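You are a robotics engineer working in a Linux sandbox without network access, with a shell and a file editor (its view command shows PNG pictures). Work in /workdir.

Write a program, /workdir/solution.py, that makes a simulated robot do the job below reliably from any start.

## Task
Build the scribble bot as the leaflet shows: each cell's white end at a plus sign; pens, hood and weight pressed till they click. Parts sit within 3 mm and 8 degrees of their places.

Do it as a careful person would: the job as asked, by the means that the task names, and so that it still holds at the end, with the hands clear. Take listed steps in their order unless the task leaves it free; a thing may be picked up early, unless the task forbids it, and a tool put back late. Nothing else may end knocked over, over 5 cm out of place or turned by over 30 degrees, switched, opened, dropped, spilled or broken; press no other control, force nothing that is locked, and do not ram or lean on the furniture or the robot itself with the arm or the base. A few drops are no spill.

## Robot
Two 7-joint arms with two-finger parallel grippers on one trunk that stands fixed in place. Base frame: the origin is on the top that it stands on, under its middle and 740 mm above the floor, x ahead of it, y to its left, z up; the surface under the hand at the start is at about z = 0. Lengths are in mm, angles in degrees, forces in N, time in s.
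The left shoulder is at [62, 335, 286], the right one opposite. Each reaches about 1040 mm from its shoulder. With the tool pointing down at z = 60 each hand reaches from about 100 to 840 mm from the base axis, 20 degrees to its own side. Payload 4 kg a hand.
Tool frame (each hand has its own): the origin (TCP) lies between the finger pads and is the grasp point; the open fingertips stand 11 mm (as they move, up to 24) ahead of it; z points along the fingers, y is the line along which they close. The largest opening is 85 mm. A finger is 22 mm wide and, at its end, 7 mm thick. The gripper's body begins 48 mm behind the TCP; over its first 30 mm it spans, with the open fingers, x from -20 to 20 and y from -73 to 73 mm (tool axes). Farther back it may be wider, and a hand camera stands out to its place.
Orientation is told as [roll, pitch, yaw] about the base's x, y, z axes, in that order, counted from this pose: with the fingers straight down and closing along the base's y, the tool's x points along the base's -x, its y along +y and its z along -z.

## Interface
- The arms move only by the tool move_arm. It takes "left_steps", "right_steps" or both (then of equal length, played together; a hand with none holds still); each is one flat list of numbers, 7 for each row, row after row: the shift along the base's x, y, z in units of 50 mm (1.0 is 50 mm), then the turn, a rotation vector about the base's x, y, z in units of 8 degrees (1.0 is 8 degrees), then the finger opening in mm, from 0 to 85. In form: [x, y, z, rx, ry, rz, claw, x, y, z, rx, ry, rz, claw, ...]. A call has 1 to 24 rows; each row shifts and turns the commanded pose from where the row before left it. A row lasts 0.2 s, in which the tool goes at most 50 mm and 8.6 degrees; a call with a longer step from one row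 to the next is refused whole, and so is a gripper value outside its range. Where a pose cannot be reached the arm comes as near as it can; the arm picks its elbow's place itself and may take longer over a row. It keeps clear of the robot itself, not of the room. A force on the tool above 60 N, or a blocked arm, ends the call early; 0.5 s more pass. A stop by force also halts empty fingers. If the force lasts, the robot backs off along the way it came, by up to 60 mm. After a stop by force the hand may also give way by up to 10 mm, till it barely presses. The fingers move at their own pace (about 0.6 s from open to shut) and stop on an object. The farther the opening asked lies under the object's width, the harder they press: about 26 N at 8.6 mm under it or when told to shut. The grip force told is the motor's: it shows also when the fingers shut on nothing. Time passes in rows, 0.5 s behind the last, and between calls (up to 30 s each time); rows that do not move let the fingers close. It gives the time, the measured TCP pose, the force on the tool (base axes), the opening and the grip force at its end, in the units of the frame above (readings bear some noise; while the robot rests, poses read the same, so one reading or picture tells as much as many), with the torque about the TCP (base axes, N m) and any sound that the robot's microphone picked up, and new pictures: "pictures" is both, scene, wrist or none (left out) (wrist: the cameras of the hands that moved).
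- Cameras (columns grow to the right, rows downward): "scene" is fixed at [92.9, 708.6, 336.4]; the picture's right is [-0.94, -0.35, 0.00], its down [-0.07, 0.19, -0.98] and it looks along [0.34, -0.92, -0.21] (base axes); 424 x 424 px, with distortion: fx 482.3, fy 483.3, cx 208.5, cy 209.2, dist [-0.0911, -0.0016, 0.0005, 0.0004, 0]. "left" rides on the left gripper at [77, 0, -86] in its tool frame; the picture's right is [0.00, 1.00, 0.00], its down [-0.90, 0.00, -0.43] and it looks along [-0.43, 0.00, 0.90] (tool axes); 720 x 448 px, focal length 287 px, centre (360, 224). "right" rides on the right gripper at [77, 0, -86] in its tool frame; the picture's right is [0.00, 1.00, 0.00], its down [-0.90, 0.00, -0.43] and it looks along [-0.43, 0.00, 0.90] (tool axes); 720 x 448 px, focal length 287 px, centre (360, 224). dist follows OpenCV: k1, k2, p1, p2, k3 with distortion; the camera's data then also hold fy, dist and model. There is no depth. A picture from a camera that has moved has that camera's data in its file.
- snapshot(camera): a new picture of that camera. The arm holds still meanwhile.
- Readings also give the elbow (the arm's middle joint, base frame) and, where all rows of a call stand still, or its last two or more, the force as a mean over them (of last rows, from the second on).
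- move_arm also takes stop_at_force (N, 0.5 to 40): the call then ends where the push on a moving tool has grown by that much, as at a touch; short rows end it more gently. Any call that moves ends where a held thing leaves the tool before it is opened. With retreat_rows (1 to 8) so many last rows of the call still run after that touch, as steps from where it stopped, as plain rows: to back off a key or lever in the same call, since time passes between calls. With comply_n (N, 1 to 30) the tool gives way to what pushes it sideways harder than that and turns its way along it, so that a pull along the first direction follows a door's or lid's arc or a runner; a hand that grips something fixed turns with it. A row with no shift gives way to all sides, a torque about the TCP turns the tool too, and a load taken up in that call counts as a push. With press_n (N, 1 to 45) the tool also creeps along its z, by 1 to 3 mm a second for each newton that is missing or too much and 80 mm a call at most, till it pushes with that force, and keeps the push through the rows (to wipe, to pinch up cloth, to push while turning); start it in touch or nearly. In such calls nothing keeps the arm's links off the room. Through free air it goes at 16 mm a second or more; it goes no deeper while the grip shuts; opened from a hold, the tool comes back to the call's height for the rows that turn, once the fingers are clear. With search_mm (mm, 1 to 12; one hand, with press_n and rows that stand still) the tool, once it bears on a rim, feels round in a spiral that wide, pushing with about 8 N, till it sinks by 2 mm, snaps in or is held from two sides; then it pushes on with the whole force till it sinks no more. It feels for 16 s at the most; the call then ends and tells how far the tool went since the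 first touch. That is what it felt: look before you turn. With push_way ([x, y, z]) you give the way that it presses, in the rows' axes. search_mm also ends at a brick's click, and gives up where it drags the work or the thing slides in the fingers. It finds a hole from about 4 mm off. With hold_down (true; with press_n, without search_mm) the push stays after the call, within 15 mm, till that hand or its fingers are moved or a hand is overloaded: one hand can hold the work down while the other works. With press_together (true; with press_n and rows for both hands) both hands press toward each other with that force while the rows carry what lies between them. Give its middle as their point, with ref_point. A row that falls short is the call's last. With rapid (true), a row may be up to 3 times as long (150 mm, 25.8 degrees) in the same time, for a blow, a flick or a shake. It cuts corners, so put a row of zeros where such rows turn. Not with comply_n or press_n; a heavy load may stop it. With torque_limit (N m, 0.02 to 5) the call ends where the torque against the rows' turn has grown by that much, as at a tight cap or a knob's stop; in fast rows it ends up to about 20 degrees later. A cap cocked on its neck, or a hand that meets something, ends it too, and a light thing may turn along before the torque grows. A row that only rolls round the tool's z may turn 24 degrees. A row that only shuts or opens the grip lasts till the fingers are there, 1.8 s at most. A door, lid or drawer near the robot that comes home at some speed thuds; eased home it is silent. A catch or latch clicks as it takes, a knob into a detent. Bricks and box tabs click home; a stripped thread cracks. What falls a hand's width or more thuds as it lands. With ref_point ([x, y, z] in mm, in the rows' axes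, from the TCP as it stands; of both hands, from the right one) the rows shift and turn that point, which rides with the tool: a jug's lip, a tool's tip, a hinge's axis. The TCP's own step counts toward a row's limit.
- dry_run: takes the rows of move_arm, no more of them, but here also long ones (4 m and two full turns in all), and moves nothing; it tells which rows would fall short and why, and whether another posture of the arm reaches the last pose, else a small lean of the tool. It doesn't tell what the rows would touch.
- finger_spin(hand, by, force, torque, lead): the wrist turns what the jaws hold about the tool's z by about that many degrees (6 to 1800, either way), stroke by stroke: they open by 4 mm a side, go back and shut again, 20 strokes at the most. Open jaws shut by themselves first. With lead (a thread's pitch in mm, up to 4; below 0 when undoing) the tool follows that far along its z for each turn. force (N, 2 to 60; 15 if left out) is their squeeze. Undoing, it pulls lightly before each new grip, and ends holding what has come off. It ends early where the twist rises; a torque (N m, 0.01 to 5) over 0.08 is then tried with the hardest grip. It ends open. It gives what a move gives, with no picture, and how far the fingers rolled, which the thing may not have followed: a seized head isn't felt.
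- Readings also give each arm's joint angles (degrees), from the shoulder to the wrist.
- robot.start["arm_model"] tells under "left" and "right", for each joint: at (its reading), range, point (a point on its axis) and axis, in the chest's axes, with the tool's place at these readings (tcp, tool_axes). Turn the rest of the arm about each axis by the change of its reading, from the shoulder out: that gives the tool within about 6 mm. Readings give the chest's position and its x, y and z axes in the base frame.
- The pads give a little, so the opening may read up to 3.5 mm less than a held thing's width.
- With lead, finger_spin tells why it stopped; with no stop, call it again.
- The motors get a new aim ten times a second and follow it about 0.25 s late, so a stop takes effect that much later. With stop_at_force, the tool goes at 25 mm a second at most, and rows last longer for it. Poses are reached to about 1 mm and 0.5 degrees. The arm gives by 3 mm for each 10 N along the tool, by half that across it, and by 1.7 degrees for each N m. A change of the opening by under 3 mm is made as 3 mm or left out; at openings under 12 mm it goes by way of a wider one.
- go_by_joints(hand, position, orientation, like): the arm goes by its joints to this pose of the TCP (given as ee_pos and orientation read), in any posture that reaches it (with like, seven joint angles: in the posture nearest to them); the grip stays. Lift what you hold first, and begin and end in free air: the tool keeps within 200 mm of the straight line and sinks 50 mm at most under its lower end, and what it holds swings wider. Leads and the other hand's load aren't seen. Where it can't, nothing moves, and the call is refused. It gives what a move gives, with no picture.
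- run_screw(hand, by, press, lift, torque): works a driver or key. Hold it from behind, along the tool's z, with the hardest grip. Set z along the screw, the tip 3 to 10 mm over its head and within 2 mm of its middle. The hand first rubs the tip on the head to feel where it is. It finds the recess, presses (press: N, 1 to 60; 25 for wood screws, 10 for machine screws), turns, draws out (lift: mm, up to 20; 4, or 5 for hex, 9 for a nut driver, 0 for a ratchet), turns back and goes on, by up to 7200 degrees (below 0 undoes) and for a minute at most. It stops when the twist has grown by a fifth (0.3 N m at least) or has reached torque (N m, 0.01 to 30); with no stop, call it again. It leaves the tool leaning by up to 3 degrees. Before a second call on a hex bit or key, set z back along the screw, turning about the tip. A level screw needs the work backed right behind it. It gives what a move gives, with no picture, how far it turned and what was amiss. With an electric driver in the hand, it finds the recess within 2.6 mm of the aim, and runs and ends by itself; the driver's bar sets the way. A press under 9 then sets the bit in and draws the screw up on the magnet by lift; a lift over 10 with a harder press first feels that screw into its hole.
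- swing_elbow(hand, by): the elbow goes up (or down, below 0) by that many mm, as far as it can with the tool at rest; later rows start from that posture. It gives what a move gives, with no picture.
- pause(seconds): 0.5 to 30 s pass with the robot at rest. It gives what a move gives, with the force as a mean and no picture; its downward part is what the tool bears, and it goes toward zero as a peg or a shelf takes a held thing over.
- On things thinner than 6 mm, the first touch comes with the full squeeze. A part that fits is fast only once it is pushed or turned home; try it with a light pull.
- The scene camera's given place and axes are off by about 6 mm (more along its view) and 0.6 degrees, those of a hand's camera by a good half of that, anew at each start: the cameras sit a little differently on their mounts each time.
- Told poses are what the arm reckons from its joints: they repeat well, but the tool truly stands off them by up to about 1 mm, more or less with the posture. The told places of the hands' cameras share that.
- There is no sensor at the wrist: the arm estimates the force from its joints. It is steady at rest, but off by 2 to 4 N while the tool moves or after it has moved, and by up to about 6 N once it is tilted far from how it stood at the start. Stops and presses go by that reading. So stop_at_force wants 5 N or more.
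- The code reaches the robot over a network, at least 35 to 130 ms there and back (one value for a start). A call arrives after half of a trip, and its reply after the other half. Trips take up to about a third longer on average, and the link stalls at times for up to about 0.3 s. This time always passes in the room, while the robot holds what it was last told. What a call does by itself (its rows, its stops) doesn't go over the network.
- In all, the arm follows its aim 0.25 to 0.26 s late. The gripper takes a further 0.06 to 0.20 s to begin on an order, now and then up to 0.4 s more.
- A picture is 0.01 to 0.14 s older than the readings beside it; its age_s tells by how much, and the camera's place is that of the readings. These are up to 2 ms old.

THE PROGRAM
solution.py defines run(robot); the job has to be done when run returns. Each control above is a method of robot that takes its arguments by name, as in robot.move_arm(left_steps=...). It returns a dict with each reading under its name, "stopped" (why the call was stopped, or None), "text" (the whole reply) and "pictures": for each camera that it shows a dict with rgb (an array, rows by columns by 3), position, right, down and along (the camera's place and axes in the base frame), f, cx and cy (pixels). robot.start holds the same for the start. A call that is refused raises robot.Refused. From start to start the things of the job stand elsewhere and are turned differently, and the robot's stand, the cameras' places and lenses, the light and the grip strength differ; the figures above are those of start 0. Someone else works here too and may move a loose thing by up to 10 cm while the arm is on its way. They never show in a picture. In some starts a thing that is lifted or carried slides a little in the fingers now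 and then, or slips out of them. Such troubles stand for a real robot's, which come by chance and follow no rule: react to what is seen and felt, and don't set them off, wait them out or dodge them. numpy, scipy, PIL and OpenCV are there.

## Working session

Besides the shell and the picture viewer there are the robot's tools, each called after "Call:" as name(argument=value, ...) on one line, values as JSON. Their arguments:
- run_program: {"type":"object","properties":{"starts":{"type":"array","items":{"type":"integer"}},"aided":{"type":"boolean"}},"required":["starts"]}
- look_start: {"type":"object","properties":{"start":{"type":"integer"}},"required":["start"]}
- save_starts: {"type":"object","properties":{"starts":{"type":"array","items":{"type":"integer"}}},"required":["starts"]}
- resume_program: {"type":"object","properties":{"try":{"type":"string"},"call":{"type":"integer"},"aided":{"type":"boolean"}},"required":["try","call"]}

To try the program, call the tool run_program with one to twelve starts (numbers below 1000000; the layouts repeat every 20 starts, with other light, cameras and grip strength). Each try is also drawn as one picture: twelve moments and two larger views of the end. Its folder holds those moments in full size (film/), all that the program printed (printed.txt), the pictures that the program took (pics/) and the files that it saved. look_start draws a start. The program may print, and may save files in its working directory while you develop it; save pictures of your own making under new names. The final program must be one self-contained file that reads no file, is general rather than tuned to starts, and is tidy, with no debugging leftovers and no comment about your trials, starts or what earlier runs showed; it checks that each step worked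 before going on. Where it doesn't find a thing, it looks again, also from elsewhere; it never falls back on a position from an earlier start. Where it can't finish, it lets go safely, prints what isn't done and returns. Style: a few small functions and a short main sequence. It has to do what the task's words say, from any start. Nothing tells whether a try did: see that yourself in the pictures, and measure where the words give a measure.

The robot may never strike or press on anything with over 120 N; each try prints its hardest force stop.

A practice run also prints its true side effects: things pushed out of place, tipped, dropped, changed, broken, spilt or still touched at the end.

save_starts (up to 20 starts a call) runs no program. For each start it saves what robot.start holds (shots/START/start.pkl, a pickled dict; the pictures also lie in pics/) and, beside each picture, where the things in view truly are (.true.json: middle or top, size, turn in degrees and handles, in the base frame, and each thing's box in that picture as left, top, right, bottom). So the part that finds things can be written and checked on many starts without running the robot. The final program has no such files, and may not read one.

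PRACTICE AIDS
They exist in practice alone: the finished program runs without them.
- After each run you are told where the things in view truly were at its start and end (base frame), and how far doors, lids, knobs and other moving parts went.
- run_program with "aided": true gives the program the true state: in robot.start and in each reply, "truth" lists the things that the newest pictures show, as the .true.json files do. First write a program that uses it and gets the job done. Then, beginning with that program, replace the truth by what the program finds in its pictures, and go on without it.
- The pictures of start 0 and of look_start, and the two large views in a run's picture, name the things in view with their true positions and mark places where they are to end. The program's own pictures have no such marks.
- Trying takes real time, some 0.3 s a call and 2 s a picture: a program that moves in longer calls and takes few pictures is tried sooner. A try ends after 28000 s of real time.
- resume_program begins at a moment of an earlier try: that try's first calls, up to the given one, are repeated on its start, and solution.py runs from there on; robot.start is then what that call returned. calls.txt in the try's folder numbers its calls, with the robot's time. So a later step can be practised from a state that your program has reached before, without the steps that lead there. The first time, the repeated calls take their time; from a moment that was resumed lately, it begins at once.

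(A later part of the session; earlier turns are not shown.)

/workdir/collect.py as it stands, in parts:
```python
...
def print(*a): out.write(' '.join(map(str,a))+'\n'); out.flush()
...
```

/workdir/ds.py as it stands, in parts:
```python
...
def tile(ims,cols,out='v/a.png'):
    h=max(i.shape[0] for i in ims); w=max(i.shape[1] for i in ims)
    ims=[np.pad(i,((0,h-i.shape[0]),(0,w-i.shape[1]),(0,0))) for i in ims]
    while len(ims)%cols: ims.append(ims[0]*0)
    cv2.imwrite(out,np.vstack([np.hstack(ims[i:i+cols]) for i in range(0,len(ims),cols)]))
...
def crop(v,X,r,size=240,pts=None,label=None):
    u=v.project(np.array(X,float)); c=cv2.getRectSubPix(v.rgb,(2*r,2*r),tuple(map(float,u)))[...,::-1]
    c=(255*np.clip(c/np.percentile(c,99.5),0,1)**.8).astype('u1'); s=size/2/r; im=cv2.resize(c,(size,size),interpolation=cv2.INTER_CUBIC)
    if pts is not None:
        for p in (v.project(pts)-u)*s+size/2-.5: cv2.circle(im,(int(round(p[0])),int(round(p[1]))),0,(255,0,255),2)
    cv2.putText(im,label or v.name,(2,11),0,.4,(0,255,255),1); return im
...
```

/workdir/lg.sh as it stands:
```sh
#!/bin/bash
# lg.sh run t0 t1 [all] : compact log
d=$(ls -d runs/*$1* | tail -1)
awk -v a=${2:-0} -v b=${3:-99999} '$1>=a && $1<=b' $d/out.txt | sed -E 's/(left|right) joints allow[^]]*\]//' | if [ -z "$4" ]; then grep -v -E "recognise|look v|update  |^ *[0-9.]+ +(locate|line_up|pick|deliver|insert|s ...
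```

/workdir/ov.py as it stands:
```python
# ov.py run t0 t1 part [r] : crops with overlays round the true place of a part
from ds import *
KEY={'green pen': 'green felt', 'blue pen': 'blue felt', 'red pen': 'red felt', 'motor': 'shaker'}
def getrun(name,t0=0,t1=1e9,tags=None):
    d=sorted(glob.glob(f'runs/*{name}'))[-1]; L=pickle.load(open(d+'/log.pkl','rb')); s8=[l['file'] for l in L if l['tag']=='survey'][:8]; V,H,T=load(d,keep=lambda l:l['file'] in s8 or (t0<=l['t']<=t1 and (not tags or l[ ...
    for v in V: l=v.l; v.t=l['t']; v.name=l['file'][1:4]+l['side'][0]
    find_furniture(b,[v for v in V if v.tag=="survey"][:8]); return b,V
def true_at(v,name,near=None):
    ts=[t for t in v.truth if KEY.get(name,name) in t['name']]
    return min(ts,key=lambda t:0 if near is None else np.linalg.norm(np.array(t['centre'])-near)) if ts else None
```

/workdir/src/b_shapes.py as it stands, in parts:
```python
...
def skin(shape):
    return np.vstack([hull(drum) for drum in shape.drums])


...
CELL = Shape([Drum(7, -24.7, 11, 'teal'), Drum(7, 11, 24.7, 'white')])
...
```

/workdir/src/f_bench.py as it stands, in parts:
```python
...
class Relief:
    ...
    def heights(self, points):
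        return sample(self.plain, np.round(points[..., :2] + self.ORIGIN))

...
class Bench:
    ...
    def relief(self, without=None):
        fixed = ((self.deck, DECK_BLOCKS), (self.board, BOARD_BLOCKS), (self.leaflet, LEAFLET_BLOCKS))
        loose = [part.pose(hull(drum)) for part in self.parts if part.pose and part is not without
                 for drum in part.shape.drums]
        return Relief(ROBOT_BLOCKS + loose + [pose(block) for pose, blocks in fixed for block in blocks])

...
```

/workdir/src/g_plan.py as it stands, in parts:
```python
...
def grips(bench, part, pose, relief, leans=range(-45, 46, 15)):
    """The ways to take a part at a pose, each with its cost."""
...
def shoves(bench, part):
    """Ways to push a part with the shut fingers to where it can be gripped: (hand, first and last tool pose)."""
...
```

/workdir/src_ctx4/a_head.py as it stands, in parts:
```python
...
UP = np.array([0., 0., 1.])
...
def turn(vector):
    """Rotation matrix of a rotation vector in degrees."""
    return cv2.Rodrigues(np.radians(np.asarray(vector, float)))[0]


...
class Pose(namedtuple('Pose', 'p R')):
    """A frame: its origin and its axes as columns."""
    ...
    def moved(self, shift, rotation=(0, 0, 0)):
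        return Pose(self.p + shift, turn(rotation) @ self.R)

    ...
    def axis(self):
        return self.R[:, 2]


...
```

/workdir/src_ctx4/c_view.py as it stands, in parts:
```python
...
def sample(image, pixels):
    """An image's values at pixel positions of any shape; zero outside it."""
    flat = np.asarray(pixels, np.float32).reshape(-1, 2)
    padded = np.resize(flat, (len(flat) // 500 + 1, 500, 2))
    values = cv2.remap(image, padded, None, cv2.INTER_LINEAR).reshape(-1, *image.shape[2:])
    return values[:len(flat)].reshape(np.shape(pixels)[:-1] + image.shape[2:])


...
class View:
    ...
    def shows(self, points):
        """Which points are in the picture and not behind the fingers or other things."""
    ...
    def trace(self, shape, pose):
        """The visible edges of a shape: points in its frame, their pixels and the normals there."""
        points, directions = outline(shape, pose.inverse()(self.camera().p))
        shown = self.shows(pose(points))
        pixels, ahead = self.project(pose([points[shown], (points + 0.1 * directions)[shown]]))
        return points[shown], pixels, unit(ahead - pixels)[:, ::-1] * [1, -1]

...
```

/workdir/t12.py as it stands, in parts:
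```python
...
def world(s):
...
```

Call:
run_program(starts=[61,62,63,67,68,70,71,72,73,74,76,77], aided=true)

```text
start 61: the program ran to its end; ended at 1064 s after 596 calls; force stops 0; side effects: none; picture: runs/023_start61/film.png
truly, at the start (base frame, mm): round cell middle [304.0, 255.0, 20.0], turned 168.0 degrees; round cell middle [263.0, 121.0, 19.0], turned 175.0 degrees; shaker motor middle [320.0, 151.0, 41.0], turned -25.0 degrees; red felt pen middle [385.0, 265.0, 57.0], turned -90.0 degrees; blue felt pen middle [385.0, 210.0, 57.0], turned -90.0 degrees; green felt pen middle [385.0, 155.0, 57.0], turned -90.0 degrees; motor hood middle [415.0, -298.0, 29.0], turned -144.0 degrees; wobble weight middle [216.0, -24.0, 18.0], turned -2.0 degrees; bot deck middle [330.0, -7.0, 71.0], turned -90.0 degrees; blue project board middle [330.0, 0.0, 31.0], turned -90.0 degrees; bot leaflet middle [595.0, -7.0, 133.0], turned -89.0 degrees
truly, at the end (base frame, mm): round cell middle [315.0, 32.0, 69.0], turned -90.0 degrees; round cell middle [347.0, 31.0, 69.0], turned 90.0 degrees; red felt pen middle [282.0, 48.0, 59.0], turned 121.0 degrees; blue felt pen middle [378.0, 48.0, 59.0], turned -8.0 degrees; green felt pen middle [330.0, -62.0, 59.0], turned 75.0 degrees; motor hood middle [330.0, -22.0, 93.0], turned 5.0 degrees; wobble weight middle [331.0, -32.0, 118.0], turned -89.0 degrees; bot deck middle [330.0, -7.0, 71.0], turned -90.0 degrees; blue project board middle [330.0, 0.0, 31.0], turned -90.0 degrees; blue club t-shirt middle [620.0, -412.0, 37.0], its own corners (two of the hem, then the upper outer ends) [[632.0, -480.0, 2.0], [602.0, -435.0, 2.0], [610.0, -302.0, 1.0], [683.0, -426.0, 5.0]], the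 middle of its top edge [627.0, -375.0, 56.0], 17% lying open; bot leaflet middle [595.0, -7.0, 133.0], turned -89.0 degrees
The scribble bot is built.
t=1064 cpu=83 views=83 wall=280 swr

start 62: the program ran to its end; ended at 1304 s after 741 calls; force stops 0; side effects: none; picture: runs/023_start62/film.png
truly, at the start (base frame, mm): round cell middle [420.0, 232.0, 19.0], turned -75.0 degrees; round cell middle [231.0, 190.0, 19.0], turned 121.0 degrees; shaker motor middle [466.0, -119.0, 41.0], turned -151.0 degrees; red felt pen middle [385.0, 265.0, 57.0], turned -90.0 degrees; blue felt pen middle [385.0, 210.0, 57.0], turned -90.0 degrees; green felt pen middle [385.0, 155.0, 57.0], turned -90.0 degrees; motor hood middle [456.0, -267.0, 29.0], turned -68.0 degrees; wobble weight middle [204.0, -33.0, 18.0], turned 44.0 degrees; bot deck middle [330.0, -7.0, 71.0], turned -90.0 degrees; bot leaflet middle [607.0, -4.0, 133.0], turned -93.0 degrees; blue project board middle [330.0, 0.0, 31.0], turned -90.0 degrees; green club t-shirt middle [619.0, 410.0, 35.0], its own corners (two of the hem, then the upper outer ends) [[538.0, 415.0, 2.0], [614.0, 433.0, 1.0], [635.0, 312.0, 1.0], [558.0, 483.0, 3.0]], the middle of its top edge [710.0, 358.0, 2.0], 17% lying open; blue club t-shirt middle [620.0, -412.0, 37.0], its own corners (two of the hem, then the upper outer ends) [[632.0, -479.0, 2.0], [602.0, -435.0, 2.0], [611.0, -302.0, 1.0], [684.0, -426.0, 5.0]], the middle of its top edge [627.0, -375.0, 56.0], 17% lying open
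truly, at the end (base frame, mm): round cell middle [314.0, 31.0, 69.0], turned -90.0 degrees; round cell middle [346.0, 32.0, 69.0], turned 90.0 degrees; shaker motor middle [331.0, -23.0, 91.0], turned -144.0 degrees; red felt pen middle [282.0, 47.0, 59.0], turned 60.0 degrees; blue felt pen middle [378.0, 48.0, 59.0], turned 3.0 degrees; green felt pen middle [331.0, -62.0, 59.0], turned -44.0 degrees; motor hood middle [331.0, -22.0, 93.0], turned -67.0 degrees; wobble weight middle [331.0, -32.0, 118.0], turned -89.0 degrees; bot deck middle [330.0, -7.0, 71.0], turned -89.0 degrees; blue project board middle [330.0, 0.0, 31.0], turned -90.0 degrees; blue club t-shirt middle [620.0, -412.0, 37.0], its own corners (two of the hem, then the upper outer ends) [[632.0, -479.0, 2.0], [602.0, -435.0, 2.0], [611.0, -302.0, 1.0], [684.0, -426.0, 5.0]], the middle of its top edge [627.0, -375.0, 56.0], 17% lying open; bot leaflet middle [607.0, -4.0, 133.0], turned -93.0 degrees
The scribble bot is built.
t=1304 cpu=141 views=108 wall=257 swl

start 63: the program ran to its end; ended at 1276 s after 678 calls; force stops 0; side effects: none; picture: runs/023_start63/film.png
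truly, at the start (base frame, mm): round cell middle [319.0, 324.0, 19.0], turned -116.0 degrees; round cell middle [257.0, 178.0, 19.0], turned -148.0 degrees; shaker motor middle [437.0, 59.0, 41.0], turned 121.0 degrees; red felt pen middle [385.0, 365.0, 57.0], turned -90.0 degrees; blue felt pen middle [385.0, 310.0, 57.0], turned -90.0 degrees; green felt pen middle [385.0, 255.0, 57.0], turned -90.0 degrees; motor hood middle [264.0, -4.0, 29.0], turned -169.0 degrees; wobble weight middle [292.0, -144.0, 18.0], turned 174.0 degrees; bot deck middle [330.0, 93.0, 71.0], turned -90.0 degrees; blue project board middle [330.0, 100.0, 31.0], turned -90.0 degrees; green club t-shirt middle [619.0, 510.0, 35.0], its own corners (two of the hem, then the upper outer ends) [[538.0, 515.0, 2.0], [614.0, 533.0, 1.0], [635.0, 412.0, 1.0], [558.0, 583.0, 3.0]], the middle of its top edge [710.0, 458.0, 2.0], 17% lying open; bot leaflet middle [602.0, 134.0, 133.0], turned -91.0 degrees
truly, at the end (base frame, mm): round cell middle [346.0, 131.0, 69.0], turned 91.0 degrees; round cell middle [314.0, 131.0, 69.0], turned -90.0 degrees; shaker motor middle [331.0, 77.0, 91.0], turned -19.0 degrees; red felt pen middle [282.0, 147.0, 59.0], turned 62.0 degrees; blue felt pen middle [378.0, 148.0, 59.0], turned -148.0 degrees; green felt pen middle [331.0, 38.0, 59.0], turned 136.0 degrees; motor hood middle [331.0, 78.0, 93.0], turned 72.0 degrees; wobble weight middle [331.0, 68.0, 118.0], turned -89.0 degrees; bot deck middle [330.0, 93.0, 71.0], turned -90.0 degrees; blue project board middle [330.0, 100.0, 31.0], turned -90.0 degrees; blue club t-shirt middle [620.0, -312.0, 37.0], its own corners (two of the hem, then the upper outer ends) [[632.0, -379.0, 2.0],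 [602.0, -335.0, 2.0], [610.0, -202.0, 1.0], [683.0, -326.0, 5.0]], the middle of its top edge [627.0, -275.0, 56.0], 17% lying open; bot leaflet middle [602.0, 134.0, 133.0], turned -91.0 degrees
The scribble bot is built.
t=1276 cpu=122 views=95 wall=190 swl

start 67: the program ran to its end; ended at 1461 s after 781 calls; force stops 0; side effects: none; picture: runs/023_start67/film.png
truly, at the start (base frame, mm): round cell middle [240.0, 317.0, 19.0], turned 131.0 degrees; round cell middle [212.0, 240.0, 19.0], turned -162.0 degrees; shaker motor middle [464.0, -144.0, 41.0], turned 37.0 degrees; red felt pen middle [385.0, 315.0, 57.0], turned -90.0 degrees; blue felt pen middle [385.0, 260.0, 57.0], turned -90.0 degrees; green felt pen middle [385.0, 205.0, 57.0], turned -90.0 degrees; motor hood middle [145.0, -145.0, 20.0], turned -90.0 degrees; wobble weight middle [270.0, -239.0, 18.0], turned -117.0 degrees; bot leaflet middle [607.0, 30.0, 133.0], turned -90.0 degrees; green club t-shirt middle [619.0, 460.0, 35.0], its own corners (two of the hem, then the upper outer ends) [[538.0, 465.0, 2.0], [614.0, 483.0, 1.0], [635.0, 362.0, 1.0], [558.0, 533.0, 3.0]], the middle of its top edge [710.0, 408.0, 2.0], 17% lying open; bot deck middle [330.0, 43.0, 71.0], turned -90.0 degrees; blue project board middle [330.0, 50.0, 31.0], turned -90.0 degrees; blue club t-shirt middle [620.0, -362.0, 37.0], its own corners (two of the hem, then the upper outer ends) [[632.0, -429.0, 2.0], [602.0, -385.0, 2.0], [611.0, -252.0, 1.0], [683.0, -376.0, 5.0]], the middle of its top edge [627.0, -325.0, 56.0], 17% lying open
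truly, at the end (base frame, mm): round cell middle [314.0, 82.0, 69.0], turned -90.0 degrees; round cell middle [346.0, 82.0, 69.0], turned 91.0 degrees; shaker motor middle [331.0, 28.0, 91.0], turned -147.0 degrees; red felt pen middle [282.0, 97.0, 59.0], turned -11.0 degrees; blue felt pen middle [378.0, 98.0, 59.0], turned -12.0 degrees; green felt pen middle [331.0, -12.0, 59.0], turned 15.0 degrees; motor hood middle [331.0, 28.0, 93.0], turned -122.0 degrees; wobble weight middle [331.0, 18.0, 118.0], turned -89.0 degrees; bot deck middle [330.0, 43.0, 71.0], turned -89.0 degrees; blue project board middle [330.0, 50.0, 31.0], turned -90.0 degrees; blue club t-shirt middle [620.0, -362.0, 37.0], its own corners (two of the hem, then the upper outer ends) [[632.0, -429.0, 2.0], [602.0, -385.0, 2.0], [611.0, -252.0, 1.0], [683.0, -376.0, 5.0]], the middle of its top edge [627.0, -325.0, 56.0], 17% lying open; bot leaflet middle [607.0, 30.0, 133.0], turned -90.0 degrees
The scribble bot is built.
t=1461 cpu=132 views=108 wall=197 swl swl swr swr swr pick:hood@843

start 68: the program ran to its end; ended at 1529 s after 836 calls; force stops 0; side effects: none; picture: runs/023_start68/film.png
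truly, at the start (base frame, mm): round cell middle [207.0, 240.0, 19.0], turned -14.0 degrees; round cell middle [219.0, 169.0, 19.0], turned 12.0 degrees; shaker motor middle [315.0, -198.0, 41.0], turned -46.0 degrees; red felt pen middle [385.0, 265.0, 57.0], turned -90.0 degrees; blue felt pen middle [385.0, 210.0, 57.0], turned -90.0 degrees; green felt pen middle [385.0, 155.0, 57.0], turned -90.0 degrees; motor hood middle [296.0, -287.0, 29.0], turned -79.0 degrees; wobble weight middle [217.0, -172.0, 18.0], turned -29.0 degrees; bot deck middle [330.0, -7.0, 71.0], turned -90.0 degrees; bot leaflet middle [608.0, 12.0, 133.0], turned -91.0 degrees; blue project board middle [330.0, 0.0, 31.0], turned -90.0 degrees; blue club t-shirt middle [620.0, -412.0, 37.0], its own corners (two of the hem, then the upper outer ends) [[632.0, -479.0, 2.0], [602.0, -435.0, 2.0], [611.0, -302.0, 1.0], [684.0, -426.0, 5.0]], the middle of its top edge [627.0, -375.0, 56.0], 17% lying open; green club t-shirt middle [619.0, 410.0, 35.0], its own corners (two of the hem, then the upper outer ends) [[538.0, 415.0, 2.0], [614.0, 433.0, 1.0], [635.0, 312.0, 1.0], [558.0, 483.0, 3.0]], the middle of its top edge [710.0, 358.0, 2.0], 17% lying open
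truly, at the end (base frame, mm): round cell middle [346.0, 32.0, 69.0], turned 90.0 degrees; round cell middle [314.0, 32.0, 69.0], turned -90.0 degrees; red felt pen middle [282.0, 48.0, 59.0], turned 105.0 degrees; blue felt pen middle [378.0, 48.0, 59.0], turned 172.0 degrees; green felt pen middle [330.0, -62.0, 59.0], turned 161.0 degrees; motor hood middle [330.0, -22.0, 93.0], turned -26.0 degrees; wobble weight middle [330.0, -31.0, 118.0], turned -89.0 degrees; bot deck middle [330.0, -7.0, 71.0], turned -90.0 degrees; blue project board middle [330.0, 0.0, 31.0], turned -90.0 degrees; blue club t-shirt middle [620.0, -412.0, 37.0], its own corners (two of the hem, then the upper outer ends) [[632.0, -479.0, 2.0], [602.0, -435.0, 2.0], [611.0, -302.0, 1.0], [684.0, -426.0, 5.0]], the middle of its top edge [627.0, -375.0, 56.0], 17% lying open; bot leaflet middle [608.0, 12.0, 133.0], turned -91.0 degrees
The scribble bot is built.
t=1529 cpu=121 views=112 wall=121 465:heard: thud swr 631:heard: thud 686:heard: thud swr 858:left the 1028:heard: thud swl

start 70: the program ran to its end; ended at 1581 s after 863 calls; force stops 0; side effects: none; picture: runs/023_start70/film.png
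truly, at the start (base frame, mm): round cell middle [421.0, 275.0, 19.0], turned 104.0 degrees; round cell middle [257.0, 187.0, 19.0], turned 47.0 degrees; shaker motor middle [427.0, -116.0, 41.0], turned 76.0 degrees; red felt pen middle [385.0, 265.0, 57.0], turned -90.0 degrees; blue felt pen middle [385.0, 210.0, 57.0], turned -90.0 degrees; green felt pen middle [385.0, 155.0, 57.0], turned -90.0 degrees; motor hood middle [339.0, -273.0, 29.0], turned -99.0 degrees; wobble weight middle [164.0, -160.0, 7.0], turned 105.0 degrees; bot deck middle [330.0, -7.0, 71.0], turned -90.0 degrees; bot leaflet middle [604.0, 45.0, 133.0], turned -89.0 degrees; blue project board middle [330.0, 0.0, 31.0], turned -90.0 degrees; blue club t-shirt middle [620.0, -412.0, 37.0], its own corners (two of the hem, then the upper outer ends) [[632.0, -479.0, 2.0], [602.0, -435.0, 2.0], [611.0, -302.0, 1.0], [684.0, -426.0, 5.0]], the middle of its top edge [627.0, -375.0, 56.0], 17% lying open; green club t-shirt middle [619.0, 410.0, 35.0], its own corners (two of the hem, then the upper outer ends) [[538.0, 415.0, 2.0], [614.0, 433.0, 1.0], [635.0, 312.0, 1.0], [558.0, 483.0, 3.0]], the middle of its top edge [710.0, 358.0, 2.0], 17% lying open
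truly, at the end (base frame, mm): round cell middle [315.0, 32.0, 69.0], turned -90.0 degrees; round cell middle [347.0, 32.0, 69.0], turned 90.0 degrees; shaker motor middle [330.0, -22.0, 91.0], turned 114.0 degrees; red felt pen middle [282.0, 48.0, 59.0], turned -91.0 degrees; blue felt pen middle [378.0, 48.0, 59.0], turned 30.0 degrees; green felt pen middle [330.0, -62.0, 59.0], turned -151.0 degrees; motor hood middle [330.0, -22.0, 93.0], turned -80.0 degrees; wobble weight middle [330.0, -31.0, 118.0], turned -90.0 degrees; bot deck middle [330.0, -7.0, 71.0], turned -90.0 degrees; blue project board middle [330.0, 0.0, 31.0], turned -90.0 degrees; green club t-shirt middle [619.0, 410.0, 35.0], its own corners (two of the hem, then the upper outer ends) [[538.0, 415.0, 2.0], [614.0, 433.0, 1.0], [635.0, 312.0, 1.0], [558.0, 483.0, 3.0]], the middle of its top edge [710.0, 358.0, 2.0], 17% lying open; bot leaflet middle [604.0, 45.0, 133.0], turned -89.0 degrees
The scribble bot is built.
t=1581 cpu=178 views=121 wall=113 pick:cell@231 1241:heard: thud swr swr swr

start 71: the program ran to its end; ended at 1285 s after 725 calls; force stops 0; side effects: none; picture: runs/023_start71/film.png
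truly, at the start (base frame, mm): round cell middle [229.0, 169.0, 19.0], turned 39.0 degrees; round cell middle [202.0, 68.0, 19.0], turned 58.0 degrees; shaker motor middle [511.0, -176.0, 14.0], turned 101.0 degrees; red felt pen middle [385.0, 265.0, 57.0], turned -90.0 degrees; blue felt pen middle [385.0, 210.0, 57.0], turned -90.0 degrees; green felt pen middle [385.0, 155.0, 57.0], turned -90.0 degrees; motor hood middle [213.0, -31.0, 29.0], turned 134.0 degrees; wobble weight middle [457.0, -253.0, 18.0], turned -32.0 degrees; bot deck middle [330.0, -7.0, 71.0], turned -90.0 degrees; bot leaflet middle [607.0, 61.0, 133.0], turned -87.0 degrees; blue project board middle [330.0, 0.0, 31.0], turned -90.0 degrees
truly, at the end (base frame, mm): round cell middle [347.0, 32.0, 69.0], turned 90.0 degrees; round cell middle [315.0, 31.0, 69.0], turned -90.0 degrees; shaker motor middle [330.0, -22.0, 91.0], turned 89.0 degrees; red felt pen middle [282.0, 48.0, 59.0], turned -89.0 degrees; blue felt pen middle [378.0, 48.0, 59.0], turned 135.0 degrees; green felt pen middle [330.0, -62.0, 59.0], turned -46.0 degrees; motor hood middle [330.0, -22.0, 93.0], turned 148.0 degrees; wobble weight middle [330.0, -31.0, 118.0], turned -90.0 degrees; bot deck middle [330.0, -7.0, 71.0], turned -90.0 degrees; blue project board middle [330.0, 0.0, 31.0], turned -90.0 degrees; green club t-shirt middle [619.0, 410.0, 35.0], its own corners (two of the hem, then the upper outer ends) [[538.0, 415.0, 2.0], [614.0, 433.0, 1.0], [635.0, 312.0, 1.0], [558.0, 483.0, 3.0]], the middle of its top edge [710.0, 358.0, 2.0], 17% lying open; bot leaflet middle [607.0, 61.0, 133.0], turned -87.0 degrees
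The scribble bot is built.
t=1285 cpu=109 views=99 wall=130 247:left the swl swr swr swr

start 72: the program ran to its end; ended at 1113 s after 654 calls; force stops 0; side effects: none; picture: runs/023_start72/film.png
truly, at the start (base frame, mm): round cell middle [212.0, 196.0, 19.0], turned -85.0 degrees; round cell middle [225.0, 60.0, 19.0], turned 115.0 degrees; shaker motor middle [409.0, -130.0, 41.0], turned 78.0 degrees; red felt pen middle [385.0, 265.0, 57.0], turned -90.0 degrees; blue felt pen middle [385.0, 210.0, 57.0], turned -90.0 degrees; green felt pen middle [385.0, 155.0, 57.0], turned -90.0 degrees; motor hood middle [257.0, -73.0, 29.0], turned 42.0 degrees; wobble weight middle [233.0, -281.0, 18.0], turned 3.0 degrees; bot deck middle [330.0, -7.0, 71.0], turned -90.0 degrees; bot leaflet middle [608.0, -13.0, 133.0], turned -92.0 degrees; blue project board middle [330.0, 0.0, 31.0], turned -90.0 degrees; blue club t-shirt middle [620.0, -412.0, 37.0], its own corners (two of the hem, then the upper outer ends) [[632.0, -479.0, 2.0], [602.0, -435.0, 2.0], [611.0, -302.0, 1.0], [684.0, -426.0, 5.0]], the middle of its top edge [627.0, -375.0, 56.0], 17% lying open; green club t-shirt middle [619.0, 410.0, 35.0], its own corners (two of the hem, then the upper outer ends) [[538.0, 415.0, 2.0], [614.0, 433.0, 1.0], [635.0, 312.0, 1.0], [558.0, 483.0, 3.0]], the middle of its top edge [710.0, 358.0, 2.0], 17% lying open
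truly, at the end (base frame, mm): round cell middle [314.0, 31.0, 69.0], turned -90.0 degrees; round cell middle [347.0, 32.0, 69.0], turned 91.0 degrees; shaker motor middle [331.0, -23.0, 91.0], turned -79.0 degrees; red felt pen middle [282.0, 47.0, 59.0], turned -164.0 degrees; blue felt pen middle [378.0, 48.0, 59.0], turned 60.0 degrees; green felt pen middle [331.0, -62.0, 59.0], turned 121.0 degrees; motor hood middle [331.0, -22.0, 93.0], turned -107.0 degrees; wobble weight middle [331.0, -32.0, 118.0], turned -89.0 degrees; bot deck middle [330.0, -7.0, 71.0], turned -89.0 degrees; blue project board middle [330.0, 0.0, 31.0], turned -90.0 degrees; blue club t-shirt middle [620.0, -412.0, 37.0], its own corners (two of the hem, then the upper outer ends) [[632.0, -479.0, 2.0], [602.0, -435.0, 2.0], [611.0, -302.0, 1.0], [684.0, -426.0, 5.0]], the middle of its top edge [627.0, -375.0, 56.0], 17% lying open; bot leaflet middle [608.0, -13.0, 133.0], turned -92.0 degrees
The scribble bot is built.
t=1113 cpu=104 views=89 wall=260 swl swl swr swr swr swr

start 73: the program ran to its end; ended at 1038 s after 619 calls; force stops 0; side effects: none; picture: runs/023_start73/film.png
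truly, at the start (base frame, mm): round cell middle [415.0, 317.0, 19.0], turned -127.0 degrees; round cell middle [229.0, 235.0, 19.0], turned 29.0 degrees; shaker motor middle [452.0, 90.0, 41.0], turned -42.0 degrees; red felt pen middle [385.0, 265.0, 57.0], turned -90.0 degrees; blue felt pen middle [385.0, 210.0, 57.0], turned -90.0 degrees; green felt pen middle [385.0, 155.0, 57.0], turned -90.0 degrees; motor hood middle [287.0, -269.0, 29.0], turned -76.0 degrees; wobble weight middle [409.0, -254.0, 18.0], turned 36.0 degrees; bot deck middle [330.0, -7.0, 71.0], turned -90.0 degrees; green club t-shirt middle [619.0, 410.0, 35.0], its own corners (two of the hem, then the upper outer ends) [[538.0, 415.0, 2.0], [614.0, 433.0, 1.0], [635.0, 312.0, 1.0], [558.0, 483.0, 3.0]], the middle of its top edge [711.0, 358.0, 2.0], 17% lying open; bot leaflet middle [599.0, -5.0, 133.0], turned -89.0 degrees; blue project board middle [330.0, 0.0, 31.0], turned -90.0 degrees
truly, at the end (base frame, mm): round cell middle [346.0, 32.0, 69.0], turned 90.0 degrees; round cell middle [314.0, 32.0, 69.0], turned -90.0 degrees; shaker motor middle [331.0, -22.0, 91.0], turned -52.0 degrees; red felt pen middle [282.0, 48.0, 59.0], turned 175.0 degrees; blue felt pen middle [378.0, 48.0, 59.0], turned -111.0 degrees; green felt pen middle [330.0, -62.0, 59.0], turned 136.0 degrees; motor hood middle [330.0, -22.0, 93.0], turned 77.0 degrees; wobble weight middle [331.0, -31.0, 118.0], turned -89.0 degrees; bot deck middle [330.0, -7.0, 71.0], turned -90.0 degrees; blue project board middle [330.0, 0.0, 31.0], turned -90.0 degrees; green club t-shirt middle [619.0, 410.0, 35.0], its own corners (two of the hem, then the upper outer ends) [[538.0, 415.0, 2.0], [614.0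, 433.0, 1.0], [635.0, 312.0, 1.0], [558.0, 483.0, 3.0]], the middle of its top edge [711.0, 358.0, 2.0], 17% lying open; bot leaflet middle [599.0, -5.0, 133.0], turned -89.0 degrees
The scribble bot is built.
t=1038 cpu=99 views=86 wall=264 swr swl

start 74: the program ran to its end; ended at 1381 s after 770 calls; force stops 0; side effects: none; picture: runs/023_start74/film.png
truly, at the start (base frame, mm): round cell middle [373.0, 220.0, 19.0], turned -109.0 degrees; round cell middle [309.0, 197.0, 19.0], turned -86.0 degrees; shaker motor middle [260.0, -186.0, 41.0], turned 62.0 degrees; red felt pen middle [335.0, 215.0, 57.0], turned -90.0 degrees; blue felt pen middle [335.0, 160.0, 57.0], turned -90.0 degrees; green felt pen middle [335.0, 105.0, 57.0], turned -90.0 degrees; motor hood middle [150.0, -267.0, 29.0], turned 82.0 degrees; wobble weight middle [205.0, -2.0, 18.0], turned 119.0 degrees; bot leaflet middle [550.0, -56.0, 133.0], turned -90.0 degrees; blue club t-shirt middle [570.0, -462.0, 37.0], its own corners (two of the hem, then the upper outer ends) [[583.0, -529.0, 2.0], [552.0, -485.0, 2.0], [561.0, -352.0, 1.0], [634.0, -476.0, 5.0]], the middle of its top edge [577.0, -425.0, 56.0], 17% lying open; bot deck middle [280.0, -57.0, 71.0], turned -90.0 degrees; green club t-shirt middle [569.0, 360.0, 35.0], its own corners (two of the hem, then the upper outer ends) [[488.0, 365.0, 2.0], [564.0, 383.0, 1.0], [585.0, 262.0, 1.0], [508.0, 433.0, 3.0]], the middle of its top edge [660.0, 308.0, 2.0], 17% lying open; blue project board middle [280.0, -50.0, 31.0], turned -90.0 degrees
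truly, at the end (base frame, mm): round cell middle [265.0, -19.0, 69.0], turned -90.0 degrees; round cell middle [296.0, -18.0, 69.0], turned 90.0 degrees; red felt pen middle [232.0, -2.0, 59.0], turned -74.0 degrees; blue felt pen middle [328.0, -2.0, 59.0], turned 60.0 degrees; green felt pen middle [280.0, -112.0, 59.0], turned -167.0 degrees; motor hood middle [280.0, -72.0, 93.0], turned 51.0 degrees; wobble weight middle [281.0, -81.0, 118.0], turned -90.0 degrees; bot deck middle [280.0, -57.0, 71.0], turned -90.0 degrees; blue club t-shirt middle [570.0, -462.0, 37.0], its own corners (two of the hem, then the upper outer ends) [[583.0, -529.0, 2.0], [552.0, -485.0, 2.0], [561.0, -352.0, 1.0], [634.0, -476.0, 5.0]], the middle of its top edge [577.0, -425.0, 56.0], 17% lying open; blue project board middle [280.0, -50.0, 31.0], turned -90.0 degrees; bot leaflet middle [550.0, -56.0, 133.0], turned -90.0 degrees
The scribble bot is built.
t=1381 cpu=156 views=102 wall=229 255:heard: thud pick:hood@694 swl swl

start 76: the program ran to its end; ended at 1014 s after 465 calls; force stops 0; side effects: none; picture: runs/023_start76/film.png
truly, at the start (base frame, mm): round cell middle [225.0, 305.0, 19.0], turned -90.0 degrees; round cell middle [162.0, 289.0, 19.0], turned -125.0 degrees; shaker motor middle [269.0, 162.0, 41.0], turned 77.0 degrees; red felt pen middle [335.0, 315.0, 57.0], turned -90.0 degrees; blue felt pen middle [335.0, 260.0, 57.0], turned -90.0 degrees; green felt pen middle [335.0, 205.0, 57.0], turned -90.0 degrees; motor hood middle [364.0, -286.0, 23.0], turned -53.0 degrees; wobble weight middle [195.0, 28.0, 18.0], turned 120.0 degrees; bot deck middle [280.0, 43.0, 71.0], turned -90.0 degrees; bot leaflet middle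 [555.0, 83.0, 133.0], turned -93.0 degrees; blue project board middle [280.0, 50.0, 31.0], turned -90.0 degrees; green club t-shirt middle [569.0, 460.0, 35.0], its own corners (two of the hem, then the upper outer ends) [[488.0, 465.0, 2.0], [564.0, 483.0, 1.0], [585.0, 362.0, 1.0], [508.0, 533.0, 3.0]], the middle of its top edge [661.0, 408.0, 2.0], 17% lying open
truly, at the end (base frame, mm): round cell middle [247.0, 144.0, 19.0], turned -36.0 degrees; round cell middle [296.0, 83.0, 69.0], turned 91.0 degrees; shaker motor middle [269.0, 162.0, 41.0], turned 77.0 degrees; red felt pen middle [335.0, 315.0, 57.0], turned -90.0 degrees; blue felt pen middle [335.0, 260.0, 57.0], turned -90.0 degrees; green felt pen middle [335.0, 205.0, 57.0], turned -90.0 degrees; motor hood middle [364.0, -286.0, 23.0], turned -53.0 degrees; wobble weight middle [195.0, 28.0, 18.0], turned 120.0 degrees; bot deck middle [280.0, 43.0, 71.0], turned -90.0 degrees; blue club t-shirt middle [570.0, -362.0, 37.0], its own corners (two of the hem, then the upper outer ends) [[582.0, -430.0, 2.0], [552.0, -385.0, 2.0], [560.0, -252.0, 1.0], [633.0, -376.0, 5.0]], the middle of its top edge [577.0, -325.0, 56.0], 17% lying open; blue project board middle [280.0, 50.0, 31.0], turned -90.0 degrees; bot leaflet middle [555.0, 83.0, 133.0], turned -93.0 degrees
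Stopped: the cell could not be seated.
Not done: cell, motor, hood, green pen, blue pen, red pen, weight
t=1014 cpu=173 views=69 wall=217 swr 434:left the pick:cell@516 520:reach pick:cell@583 587:reach

start 77: the program ran to its end; ended at 1673 s after 798 calls; force stops 0; side effects: none; picture: runs/023_start77/film.png
truly, at the start (base frame, mm): round cell middle [196.0, 214.0, 19.0], turned 111.0 degrees; round cell middle [187.0, 131.0, 19.0], turned 178.0 degrees; shaker motor middle [382.0, 53.0, 41.0], turned 42.0 degrees; red felt pen middle [335.0, 215.0, 57.0], turned -90.0 degrees; blue felt pen middle [335.0, 160.0, 57.0], turned -90.0 degrees; green felt pen middle [335.0, 105.0, 57.0], turned -90.0 degrees; motor hood middle [185.0, -222.0, 29.0], turned 18.0 degrees; wobble weight middle [446.0, -297.0, 7.0], turned 93.0 degrees; bot leaflet middle [550.0, -50.0, 133.0], turned -90.0 degrees; bot deck middle [280.0, -57.0, 71.0], turned -90.0 degrees; green club t-shirt middle [569.0, 360.0, 35.0], its own corners (two of the hem, then the upper outer ends) [[488.0, 365.0, 2.0], [564.0, 383.0, 1.0], [585.0, 262.0, 1.0], [508.0, 433.0, 3.0]], the middle of its top edge [660.0, 308.0, 2.0], 17% lying open; blue project board middle [280.0, -50.0, 31.0], turned -90.0 degrees; blue club t-shirt middle [570.0, -462.0, 37.0], its own corners (two of the hem, then the upper outer ends) [[583.0, -529.0, 2.0], [552.0, -485.0, 2.0], [561.0, -352.0, 1.0], [634.0, -476.0, 5.0]], the middle of its top edge [577.0, -425.0, 56.0], 17% lying open
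truly, at the end (base frame, mm): round cell middle [296.0, -19.0, 69.0], turned 90.0 degrees; round cell middle [264.0, -18.0, 69.0], turned -90.0 degrees; shaker motor middle [280.0, -72.0, 91.0], turned -55.0 degrees; red felt pen middle [232.0, -2.0, 59.0], turned 119.0 degrees; blue felt pen middle [328.0, -3.0, 59.0], turned 134.0 degrees; green felt pen middle [280.0, -112.0, 59.0], turned 136.0 degrees; motor hood middle [280.0, -72.0, 93.0], turned 153.0 degrees; wobble weight middle [504.0, -303.0, 7.0], turned 86.0 degrees; green club t-shirt middle [569.0, 360.0, 35.0], its own corners (two of the hem, then the upper outer ends) [[488.0, 365.0, 2.0], [564.0, 383.0, 1.0], [585.0, 262.0, 1.0], [508.0, 433.0, 3.0]], the middle of its top edge [660.0, 308.0, 2.0], 17% lying open; blue club t-shirt middle [570.0, -462.0, 37.0], its own corners (two of the hem, then the upper outer ends) [[583.0, -529.0, 2.0], [552.0, -485.0, 2.0], [561.0, -352.0, 1.0], [634.0, -476.0, 5.0]], the middle of its top edge [577.0, -425.0, 56.0], 17% lying open; bot leaflet middle [551.0, -46.0, 133.0], turned -89.0 degrees; bot deck middle [280.0, -57.0, 71.0], turned -90.0 degrees
Stopped: the weight could not be seated.
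Not done: weight
t=1673 cpu=357 views=113 wall=289 swr swr swr swr swl swl pick:weight@1081
```

```bash
cd /workdir; W=190 ./lg.sh 023_start76 380 1100 | head -70
```

```text
 400.6 update -> True cell <[225.1 305.8 18.9] ax[-1 -100 0] hx-0> TRUTH[225.0, 305.0, 19.0] yaw-90.0 tilt0 err[0.1 0.8 -0.1] 
 400.6 plan -> [G(right cell w14 held<[-5.8 0. 22.8] ax[-97 0 -26] hx90>) Goal(board 0 <[221.5 -102. 18.9] ax[100 0 0] hx90>)] 
 425.1 lastlook <[224.9 306.2 18.9] ax[0 -100 0] hx0> d [-0.2 -0.6 -0. ] 0.84
 428.3 #229 m r [225. 305.8 42.2] F [-0.8 -0.3 3.1] w 22.80 stop_at_force: 8 
 429.3 pick -> True 
 434.0 #233 m r [224. 131.7 128.8] F [-0.8 0.7 2.1] w 0.00 stopped in row 5 (right hand): the held thing left the tool; the commanded pose is now the measured one
 434.0 carry -> False 
 436.3 deliver -> False 
 482.8 update -> True cell <[246.5 144.3 18.9] ax[83 -55 0] hx56> TRUTH[247.0, 144.0, 19.0] yaw-36.0 tilt15 err[-0.5 0.3 -0.1] 
 482.8 plan -> [G(right cell w49.5 held<[-6.6 0. 18.3] ax[0 100 0] hx-0>) Goal(board 0 <[221.5 -102. 18.9] ax[87 50 0] hx120>)] 
 516.3 lastlook <[245.9 147.7 18.9] ax[86 -51 0] hx59> d [0.4 0.4 -0. ] 0.31
 516.3 pick -> False 
 520.2 #268 m r [252.8 153.5 363.7] F [0.1 -0.1 3.7] w 58.50 right hand out of reach, approached as far as the arm can: row 3 (row 3: joint 6 at its end (1 is at the shoulder); short by 17.0
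 556.1 update -> True cell <[246.2 144.5 18.9] ax[82 -58 0] hx55> TRUTH[247.0, 144.0, 19.0] yaw-36.0 tilt15 err[-0.8 0.5 -0.1] 
 556.1 plan -> [G(right cell w49.5 held<[-6.3 0. 19.2] ax[0 100 0] hx-0>) Goal(board 0 <[221.5 -102. 18.9] ax[-50 87 0] hx-150>)] 
 583.1 lastlook <[244.4 146.8 18.9] ax[81 -58 0] hx54> d [1.2 0.3 -0. ] 0.21
 583.1 pick -> False 
 587.1 #300 m r [252.8 153.4 361.8] F [-1.5 1.2 2.3] w 54.30 right hand out of reach, approached as far as the arm can: row 3 (row 3: joint 6 at its end (1 is at the shoulder); short by 18.0
 619.0 update -> True cell <[246.4 144.5 18.9] ax[81 -59 0] hx54> TRUTH[247.0, 144.0, 19.0] yaw-36.0 tilt15 err[-0.6 0.5 -0.1] 
 619.0 plan -> [None None] 
 619.0 shove cell
 619.0 shove  
 672.9 update -> True cell <[246.1 144.4 18.9] ax[81 -59 0] hx54> TRUTH[247.0, 144.0, 19.0] yaw-36.0 tilt15 err[-0.9 0.4 -0.1] 
 672.9 plan -> [None None] 
 672.9 shove cell
 672.9 shove  
 714.5 update -> True cell <[246.2 144.3 18.9] ax[81 -58 0] hx55> TRUTH[247.0, 144.0, 19.0] yaw-36.0 tilt15 err[-0.8 0.3 -0.1] 
 714.5 plan -> [None None] 
 714.5 shove cell
 714.5 shove  
 756.2 update -> True cell <[246.4 144.3 18.9] ax[81 -59 0] hx54> TRUTH[247.0, 144.0, 19.0] yaw-36.0 tilt15 err[-0.6 0.3 -0.1] 
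 756.2 plan -> [None None] 
 756.2 shove cell
 756.2 shove  
 812.2 update -> True cell <[246. 144.4 18.9] ax[81 -59 0] hx54> TRUTH[247.0, 144.0, 19.0] yaw-36.0 tilt15 err[-1. 0.4 -0.1] 
 812.2 plan -> [None None] 
 812.2 shove cell
 812.2 shove  
 853.6 update -> True cell <[246.3 144.5 18.9] ax[81 -58 0] hx54> TRUTH[247.0, 144.0, 19.0] yaw-36.0 tilt15 err[-0.7 0.5 -0.1] 
 853.6 plan -> [None None] 
 853.6 shove cell
 853.6 shove  
 909.8 update -> True cell <[246.3 144.4 18.9] ax[81 -59 0] hx54> TRUTH[247.0, 144.0, 19.0] yaw-36.0 tilt15 err[-0.7 0.4 -0.1] 
 909.8 plan -> [None None] 
 909.8 shove cell
 909.8 shove  
 959.2 update -> True cell <[246.2 144.1 18.9] ax[81 -59 0] hx54> TRUTH[247.0, 144.0, 19.0] yaw-36.0 tilt15 err[-0.8 0.1 -0.1] 
 959.2 plan -> [None None] 
 959.2 shove cell
 959.2 shove  
1002.4 update -> True cell <[246.1 144.4 18.9] ax[81 -58 0] hx54> TRUTH[247.0, 144.0, 19.0] yaw-36.0 tilt15 err[-0.9 0.4 -0.1] 
1002.4 plan -> [None None] 
1002.4 shove cell
1002.4 shove  
```

```bash
cd /workdir; W=190 ./lg.sh 023_start77 980 1700 | head -50
```

```text
 997.8 shown_in_seat -> True red pen d[1. 0.3 1.2] rot[1.5 -0.8 0. ] m0.77 TRUTH[233.0, -2.0, 60.0] yaw119.0 tilt0 err[-1.3 1.2 0.2] 
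 997.8 in_seat -> True 
1004.5 #546 m l [230.9 -1.1 128.9] F [-1.1 -0.1 0.4] w 0.00 stop_at_force: 6 TOUCH
1005.9 #547 m l [231.1 -1.5 127.6] F [-2. 5.1 22.6] w 0.00 press_n: 22 heard: snap
1007.2 click_home -> True 
1047.8 update -> True weight <[445.8 -298. 7.4] ax[100 5 0] hx93> TRUTH[446.0, -297.0, 7.0] yaw93.0 tilt91 err[-0.2 -1. 0.4] 
1047.8 plan -> [G(right weight w31.5 held<[-0. 0.3 21.3] ax[100 0 0] hx-90>) Goal(board 197 <[357.7 -298. 19.3] ax[-50 87 0] hx-150>)] 
1076.4 lastlook <[445.6 -297.6 7.4] ax[100 6 0] hx93> d [-0.2 0.4 -0. ] 0.78
1079.6 #577 m r [446.1 -297.6 28.3] F [0.8 -0.3 2.4] w 40.90 stop_at_force: 8 
1080.8 pick -> False 
1108.6 update -> True weight <[503.5 -303.7 7.4] ax[100 -8 0] hx86> TRUTH[504.0, -303.0, 7.0] yaw86.0 tilt91 err[-0.5 -0.7 0.4] 
1136.8 update -> True weight <[503.8 -303.8 7.4] ax[100 -8 0] hx86> TRUTH[504.0, -303.0, 7.0] yaw86.0 tilt91 err[-0.2 -0.8 0.4] 
1136.8 plan -> [None None] 
1136.8 shove weight
1136.8 shove  
1185.1 update -> True weight <[503.7 -303.7 7.4] ax[100 -8 0] hx86> TRUTH[504.0, -303.0, 7.0] yaw86.0 tilt91 err[-0.3 -0.7 0.4] 
1185.1 plan -> [None None] 
1185.1 shove weight
1185.1 shove  
1239.4 update -> True weight <[503.6 -303.5 7.4] ax[100 -8 0] hx86> TRUTH[504.0, -303.0, 7.0] yaw86.0 tilt91 err[-0.4 -0.5 0.4] 
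1239.4 plan -> [None None] 
1239.4 shove weight
1239.4 shove  
1289.2 update -> True weight <[503.6 -303.7 7.4] ax[100 -8 0] hx86> TRUTH[504.0, -303.0, 7.0] yaw86.0 tilt91 err[-0.4 -0.7 0.4] 
1289.2 plan -> [None None] 
1289.2 shove weight
1289.2 shove  
1338.4 update -> True weight <[503.8 -303.8 7.4] ax[100 -8 0] hx86> TRUTH[504.0, -303.0, 7.0] yaw86.0 tilt91 err[-0.2 -0.8 0.4] 
1338.4 plan -> [None None] 
1338.4 shove weight
1338.4 shove  
1393.3 update -> True weight <[503.6 -303.6 7.4] ax[100 -8 0] hx86> TRUTH[504.0, -303.0, 7.0] yaw86.0 tilt91 err[-0.4 -0.6 0.4] 
1393.3 plan -> [None None] 
1393.3 shove weight
1393.3 shove  
1446.2 update -> True weight <[503.7 -303.8 7.4] ax[100 -7 0] hx86> TRUTH[504.0, -303.0, 7.0] yaw86.0 tilt91 err[-0.3 -0.8 0.4] 
1446.2 plan -> [None None] 
1446.2 shove weight
1446.2 shove  
1493.7 update -> True weight <[503.8 -303.8 7.4] ax[100 -8 0] hx85> TRUTH[504.0, -303.0, 7.0] yaw86.0 tilt91 err[-0.2 -0.8 0.4] 
1493.7 plan -> [None None] 
1493.7 shove weight
1493.7 shove  
1556.5 update -> True weight <[503.6 -303.5 7.4] ax[100 -7 0] hx86> TRUTH[504.0, -303.0, 7.0] yaw86.0 tilt91 err[-0.4 -0.5 0.4] 
1556.5 plan -> [None None] 
1556.5 shove weight
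1556.5 shove  
1608.5 update -> True weight <[503.5 -303.7 7.4] ax[100 -8 0] hx86> TRUTH[504.0, -303.0, 7.0] yaw86.0 tilt91 err[-0.5 -0.7 0.4] 
1608.5 plan -> [None None] 
1608.5 shove weight
```

```bash
cd /workdir; cat > t36.py <<'E'
from ov import *
b,V=getrun('023_start76',440,600); W=[v for v in V if v.t>440]; c=np.array([246.3,144.4,19])
pose=Pose(c,turn(UP*-36)@turn([0,90,0]))
ims=[crop(v,c,110,300,pose(v.trace(CELL,pose)[0]),v.name+v.tag[:4]) for v in W if v.shows(c[None])[0] or v.tag=='pick'][:4]
print([(v.name,v.tag,v.t) for v in W])
b,V=getrun('023_start77',1100,1140); W=[v for v in V if v.t>1100]; c=np.array([504,-303,7.])
ims+=[crop(v,c,150,300) for v in W][:4]
tile(ims,4)
E
python3 t36.py
```

```text
[('034r', 'locate', 451.0), ('035l', 'locate', 471.3), ('036l', 'locate', 482.8), ('037r', 'pick', 516.3), ('038l', 'locate', 531.2), ('039l', 'locate', 540.2), ('040l', 'locate', 556.1), ('041r', 'pick', 583.1), ('042l', 'locate', 596.7)]
```

View /workdir/v/a.png

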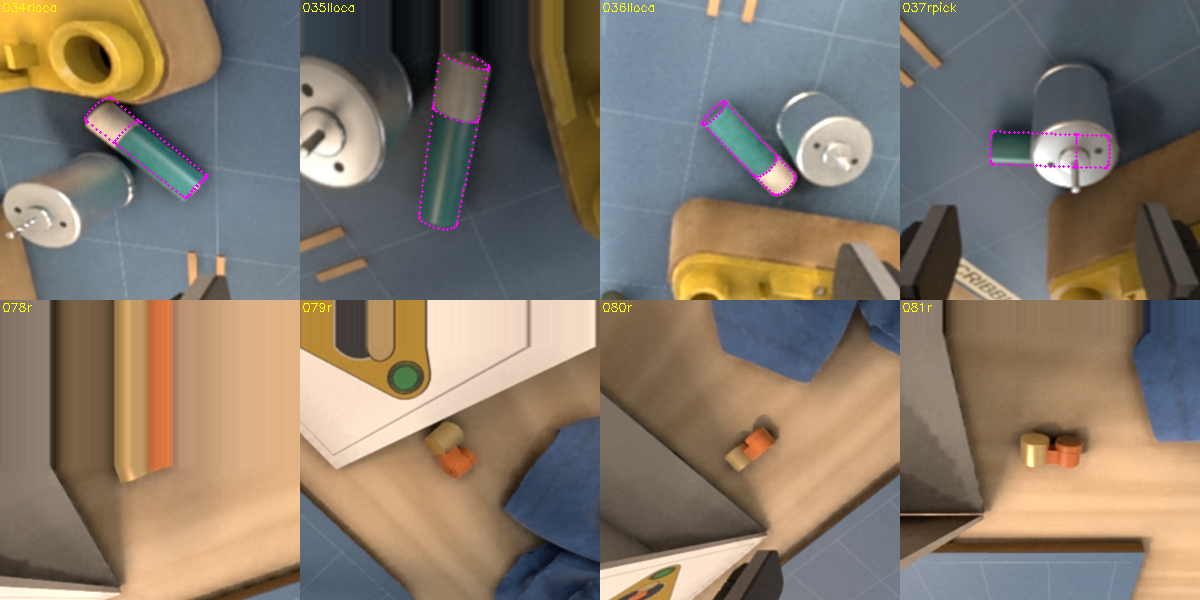

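```bash
cd /workdir; W=150 ./lg.sh 023_start77 1076 1084 all | head; cat > t37.py <<'E'
# Monte Carlo: part moved by up to 10 cm; is there a grip, or a shove?
from t12 import *
rng=np.random.default_rng(int(sys.argv[1])); N=int(sys.argv[2]); bad=[]; n=0; ns=0
for s in range(20):
    b=world(s)
    for i,p in enumerate(b.parts):
        if not p.pose: continue
        if 'pen' not in p.name:
            p0=p.pose; relief=b.relief(p); g0=relief.heights(p0.p[None])[0]; k=0
            for _ in range(60):
                if k>=N: break
                a=rng.uniform(0,6.283); d=rng.uniform(40,100); pose=p0.moved(d*np.array([np.cos(a),np.sin(a),0]),UP*rng.uniform(-20,20))
                pts=pose(skin(p.shape)); h=sample(relief.widened,pts[:,:2]+relief.ORIGIN)[:,2]
                if abs(h-g0).max()>1 or abs(relief.heights(pts)-g0).max()>1: continue
                k+=1; n+=1; p.pose=pose
                if not any(grips(b,p,pose,relief)):
                    sh=next(shoves(b,p),None); ns+=bool(sh)
                    print(s,p.name,(pose.p-b.board.p).round(0),'ax',pose.axis.round(1),'shove' if sh else 'STUCK',flush=True)
            p.pose=p0
        p.pose=b.deck@p.seat; p.seated=True
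print(n)
E
time python3 t37.py 1 8
```

```text
1076.4 look v76 right <[445.5 -297.5 78.6] ax[0 0 -100] hx3>
1076.4 lastlook <[445.6 -297.6 7.4] ax[100 6 0] hx93> d [-0.2 0.4 -0. ] 0.78
1077.5 #576 m r [445.2 -297.7 63. ] F [-0.7 1. 3.6] w 40.90 
1079.6 #577 m r [446.1 -297.6 28.3] F [0.8 -0.3 2.4] w 40.90 stop_at_force: 8 
1080.8 #578 m r [445.8 -297.5 28.1] F [0.7 -0.8 2.4] w 0.00 
1080.8 pick -> False 
1082.0 #579 m r [445.8 -297.6 28.1] F [0.7 -1. 2.6] w 40.00 
1083.6 #580 m r [445. -297.6 221.9] F [1.2 2.3 -0.1] w 40.00 
16 cell [-77. 282.  19.] ax [-0.3 -1.   0. ] shove
17 weight [ 215. -267.    7.] ax [ 1.   0.1 -0. ] shove
17 weight [ 172. -326.    7.] ax [ 0.9  0.4 -0. ] shove
17 weight [ 206. -275.    7.] ax [ 1.   0.2 -0. ] shove
17 weight [ 245. -253.    7.] ax [ 1. -0. -0.] STUCK
17 weight [ 186. -313.    7.] ax [ 1.   0.2 -0. ] shove
17 weight [ 174. -316.    7.] ax [ 1.   0.1 -0. ] shove
799
real	0m12.290s
user	0m12.580s
sys	0m0.156s
```

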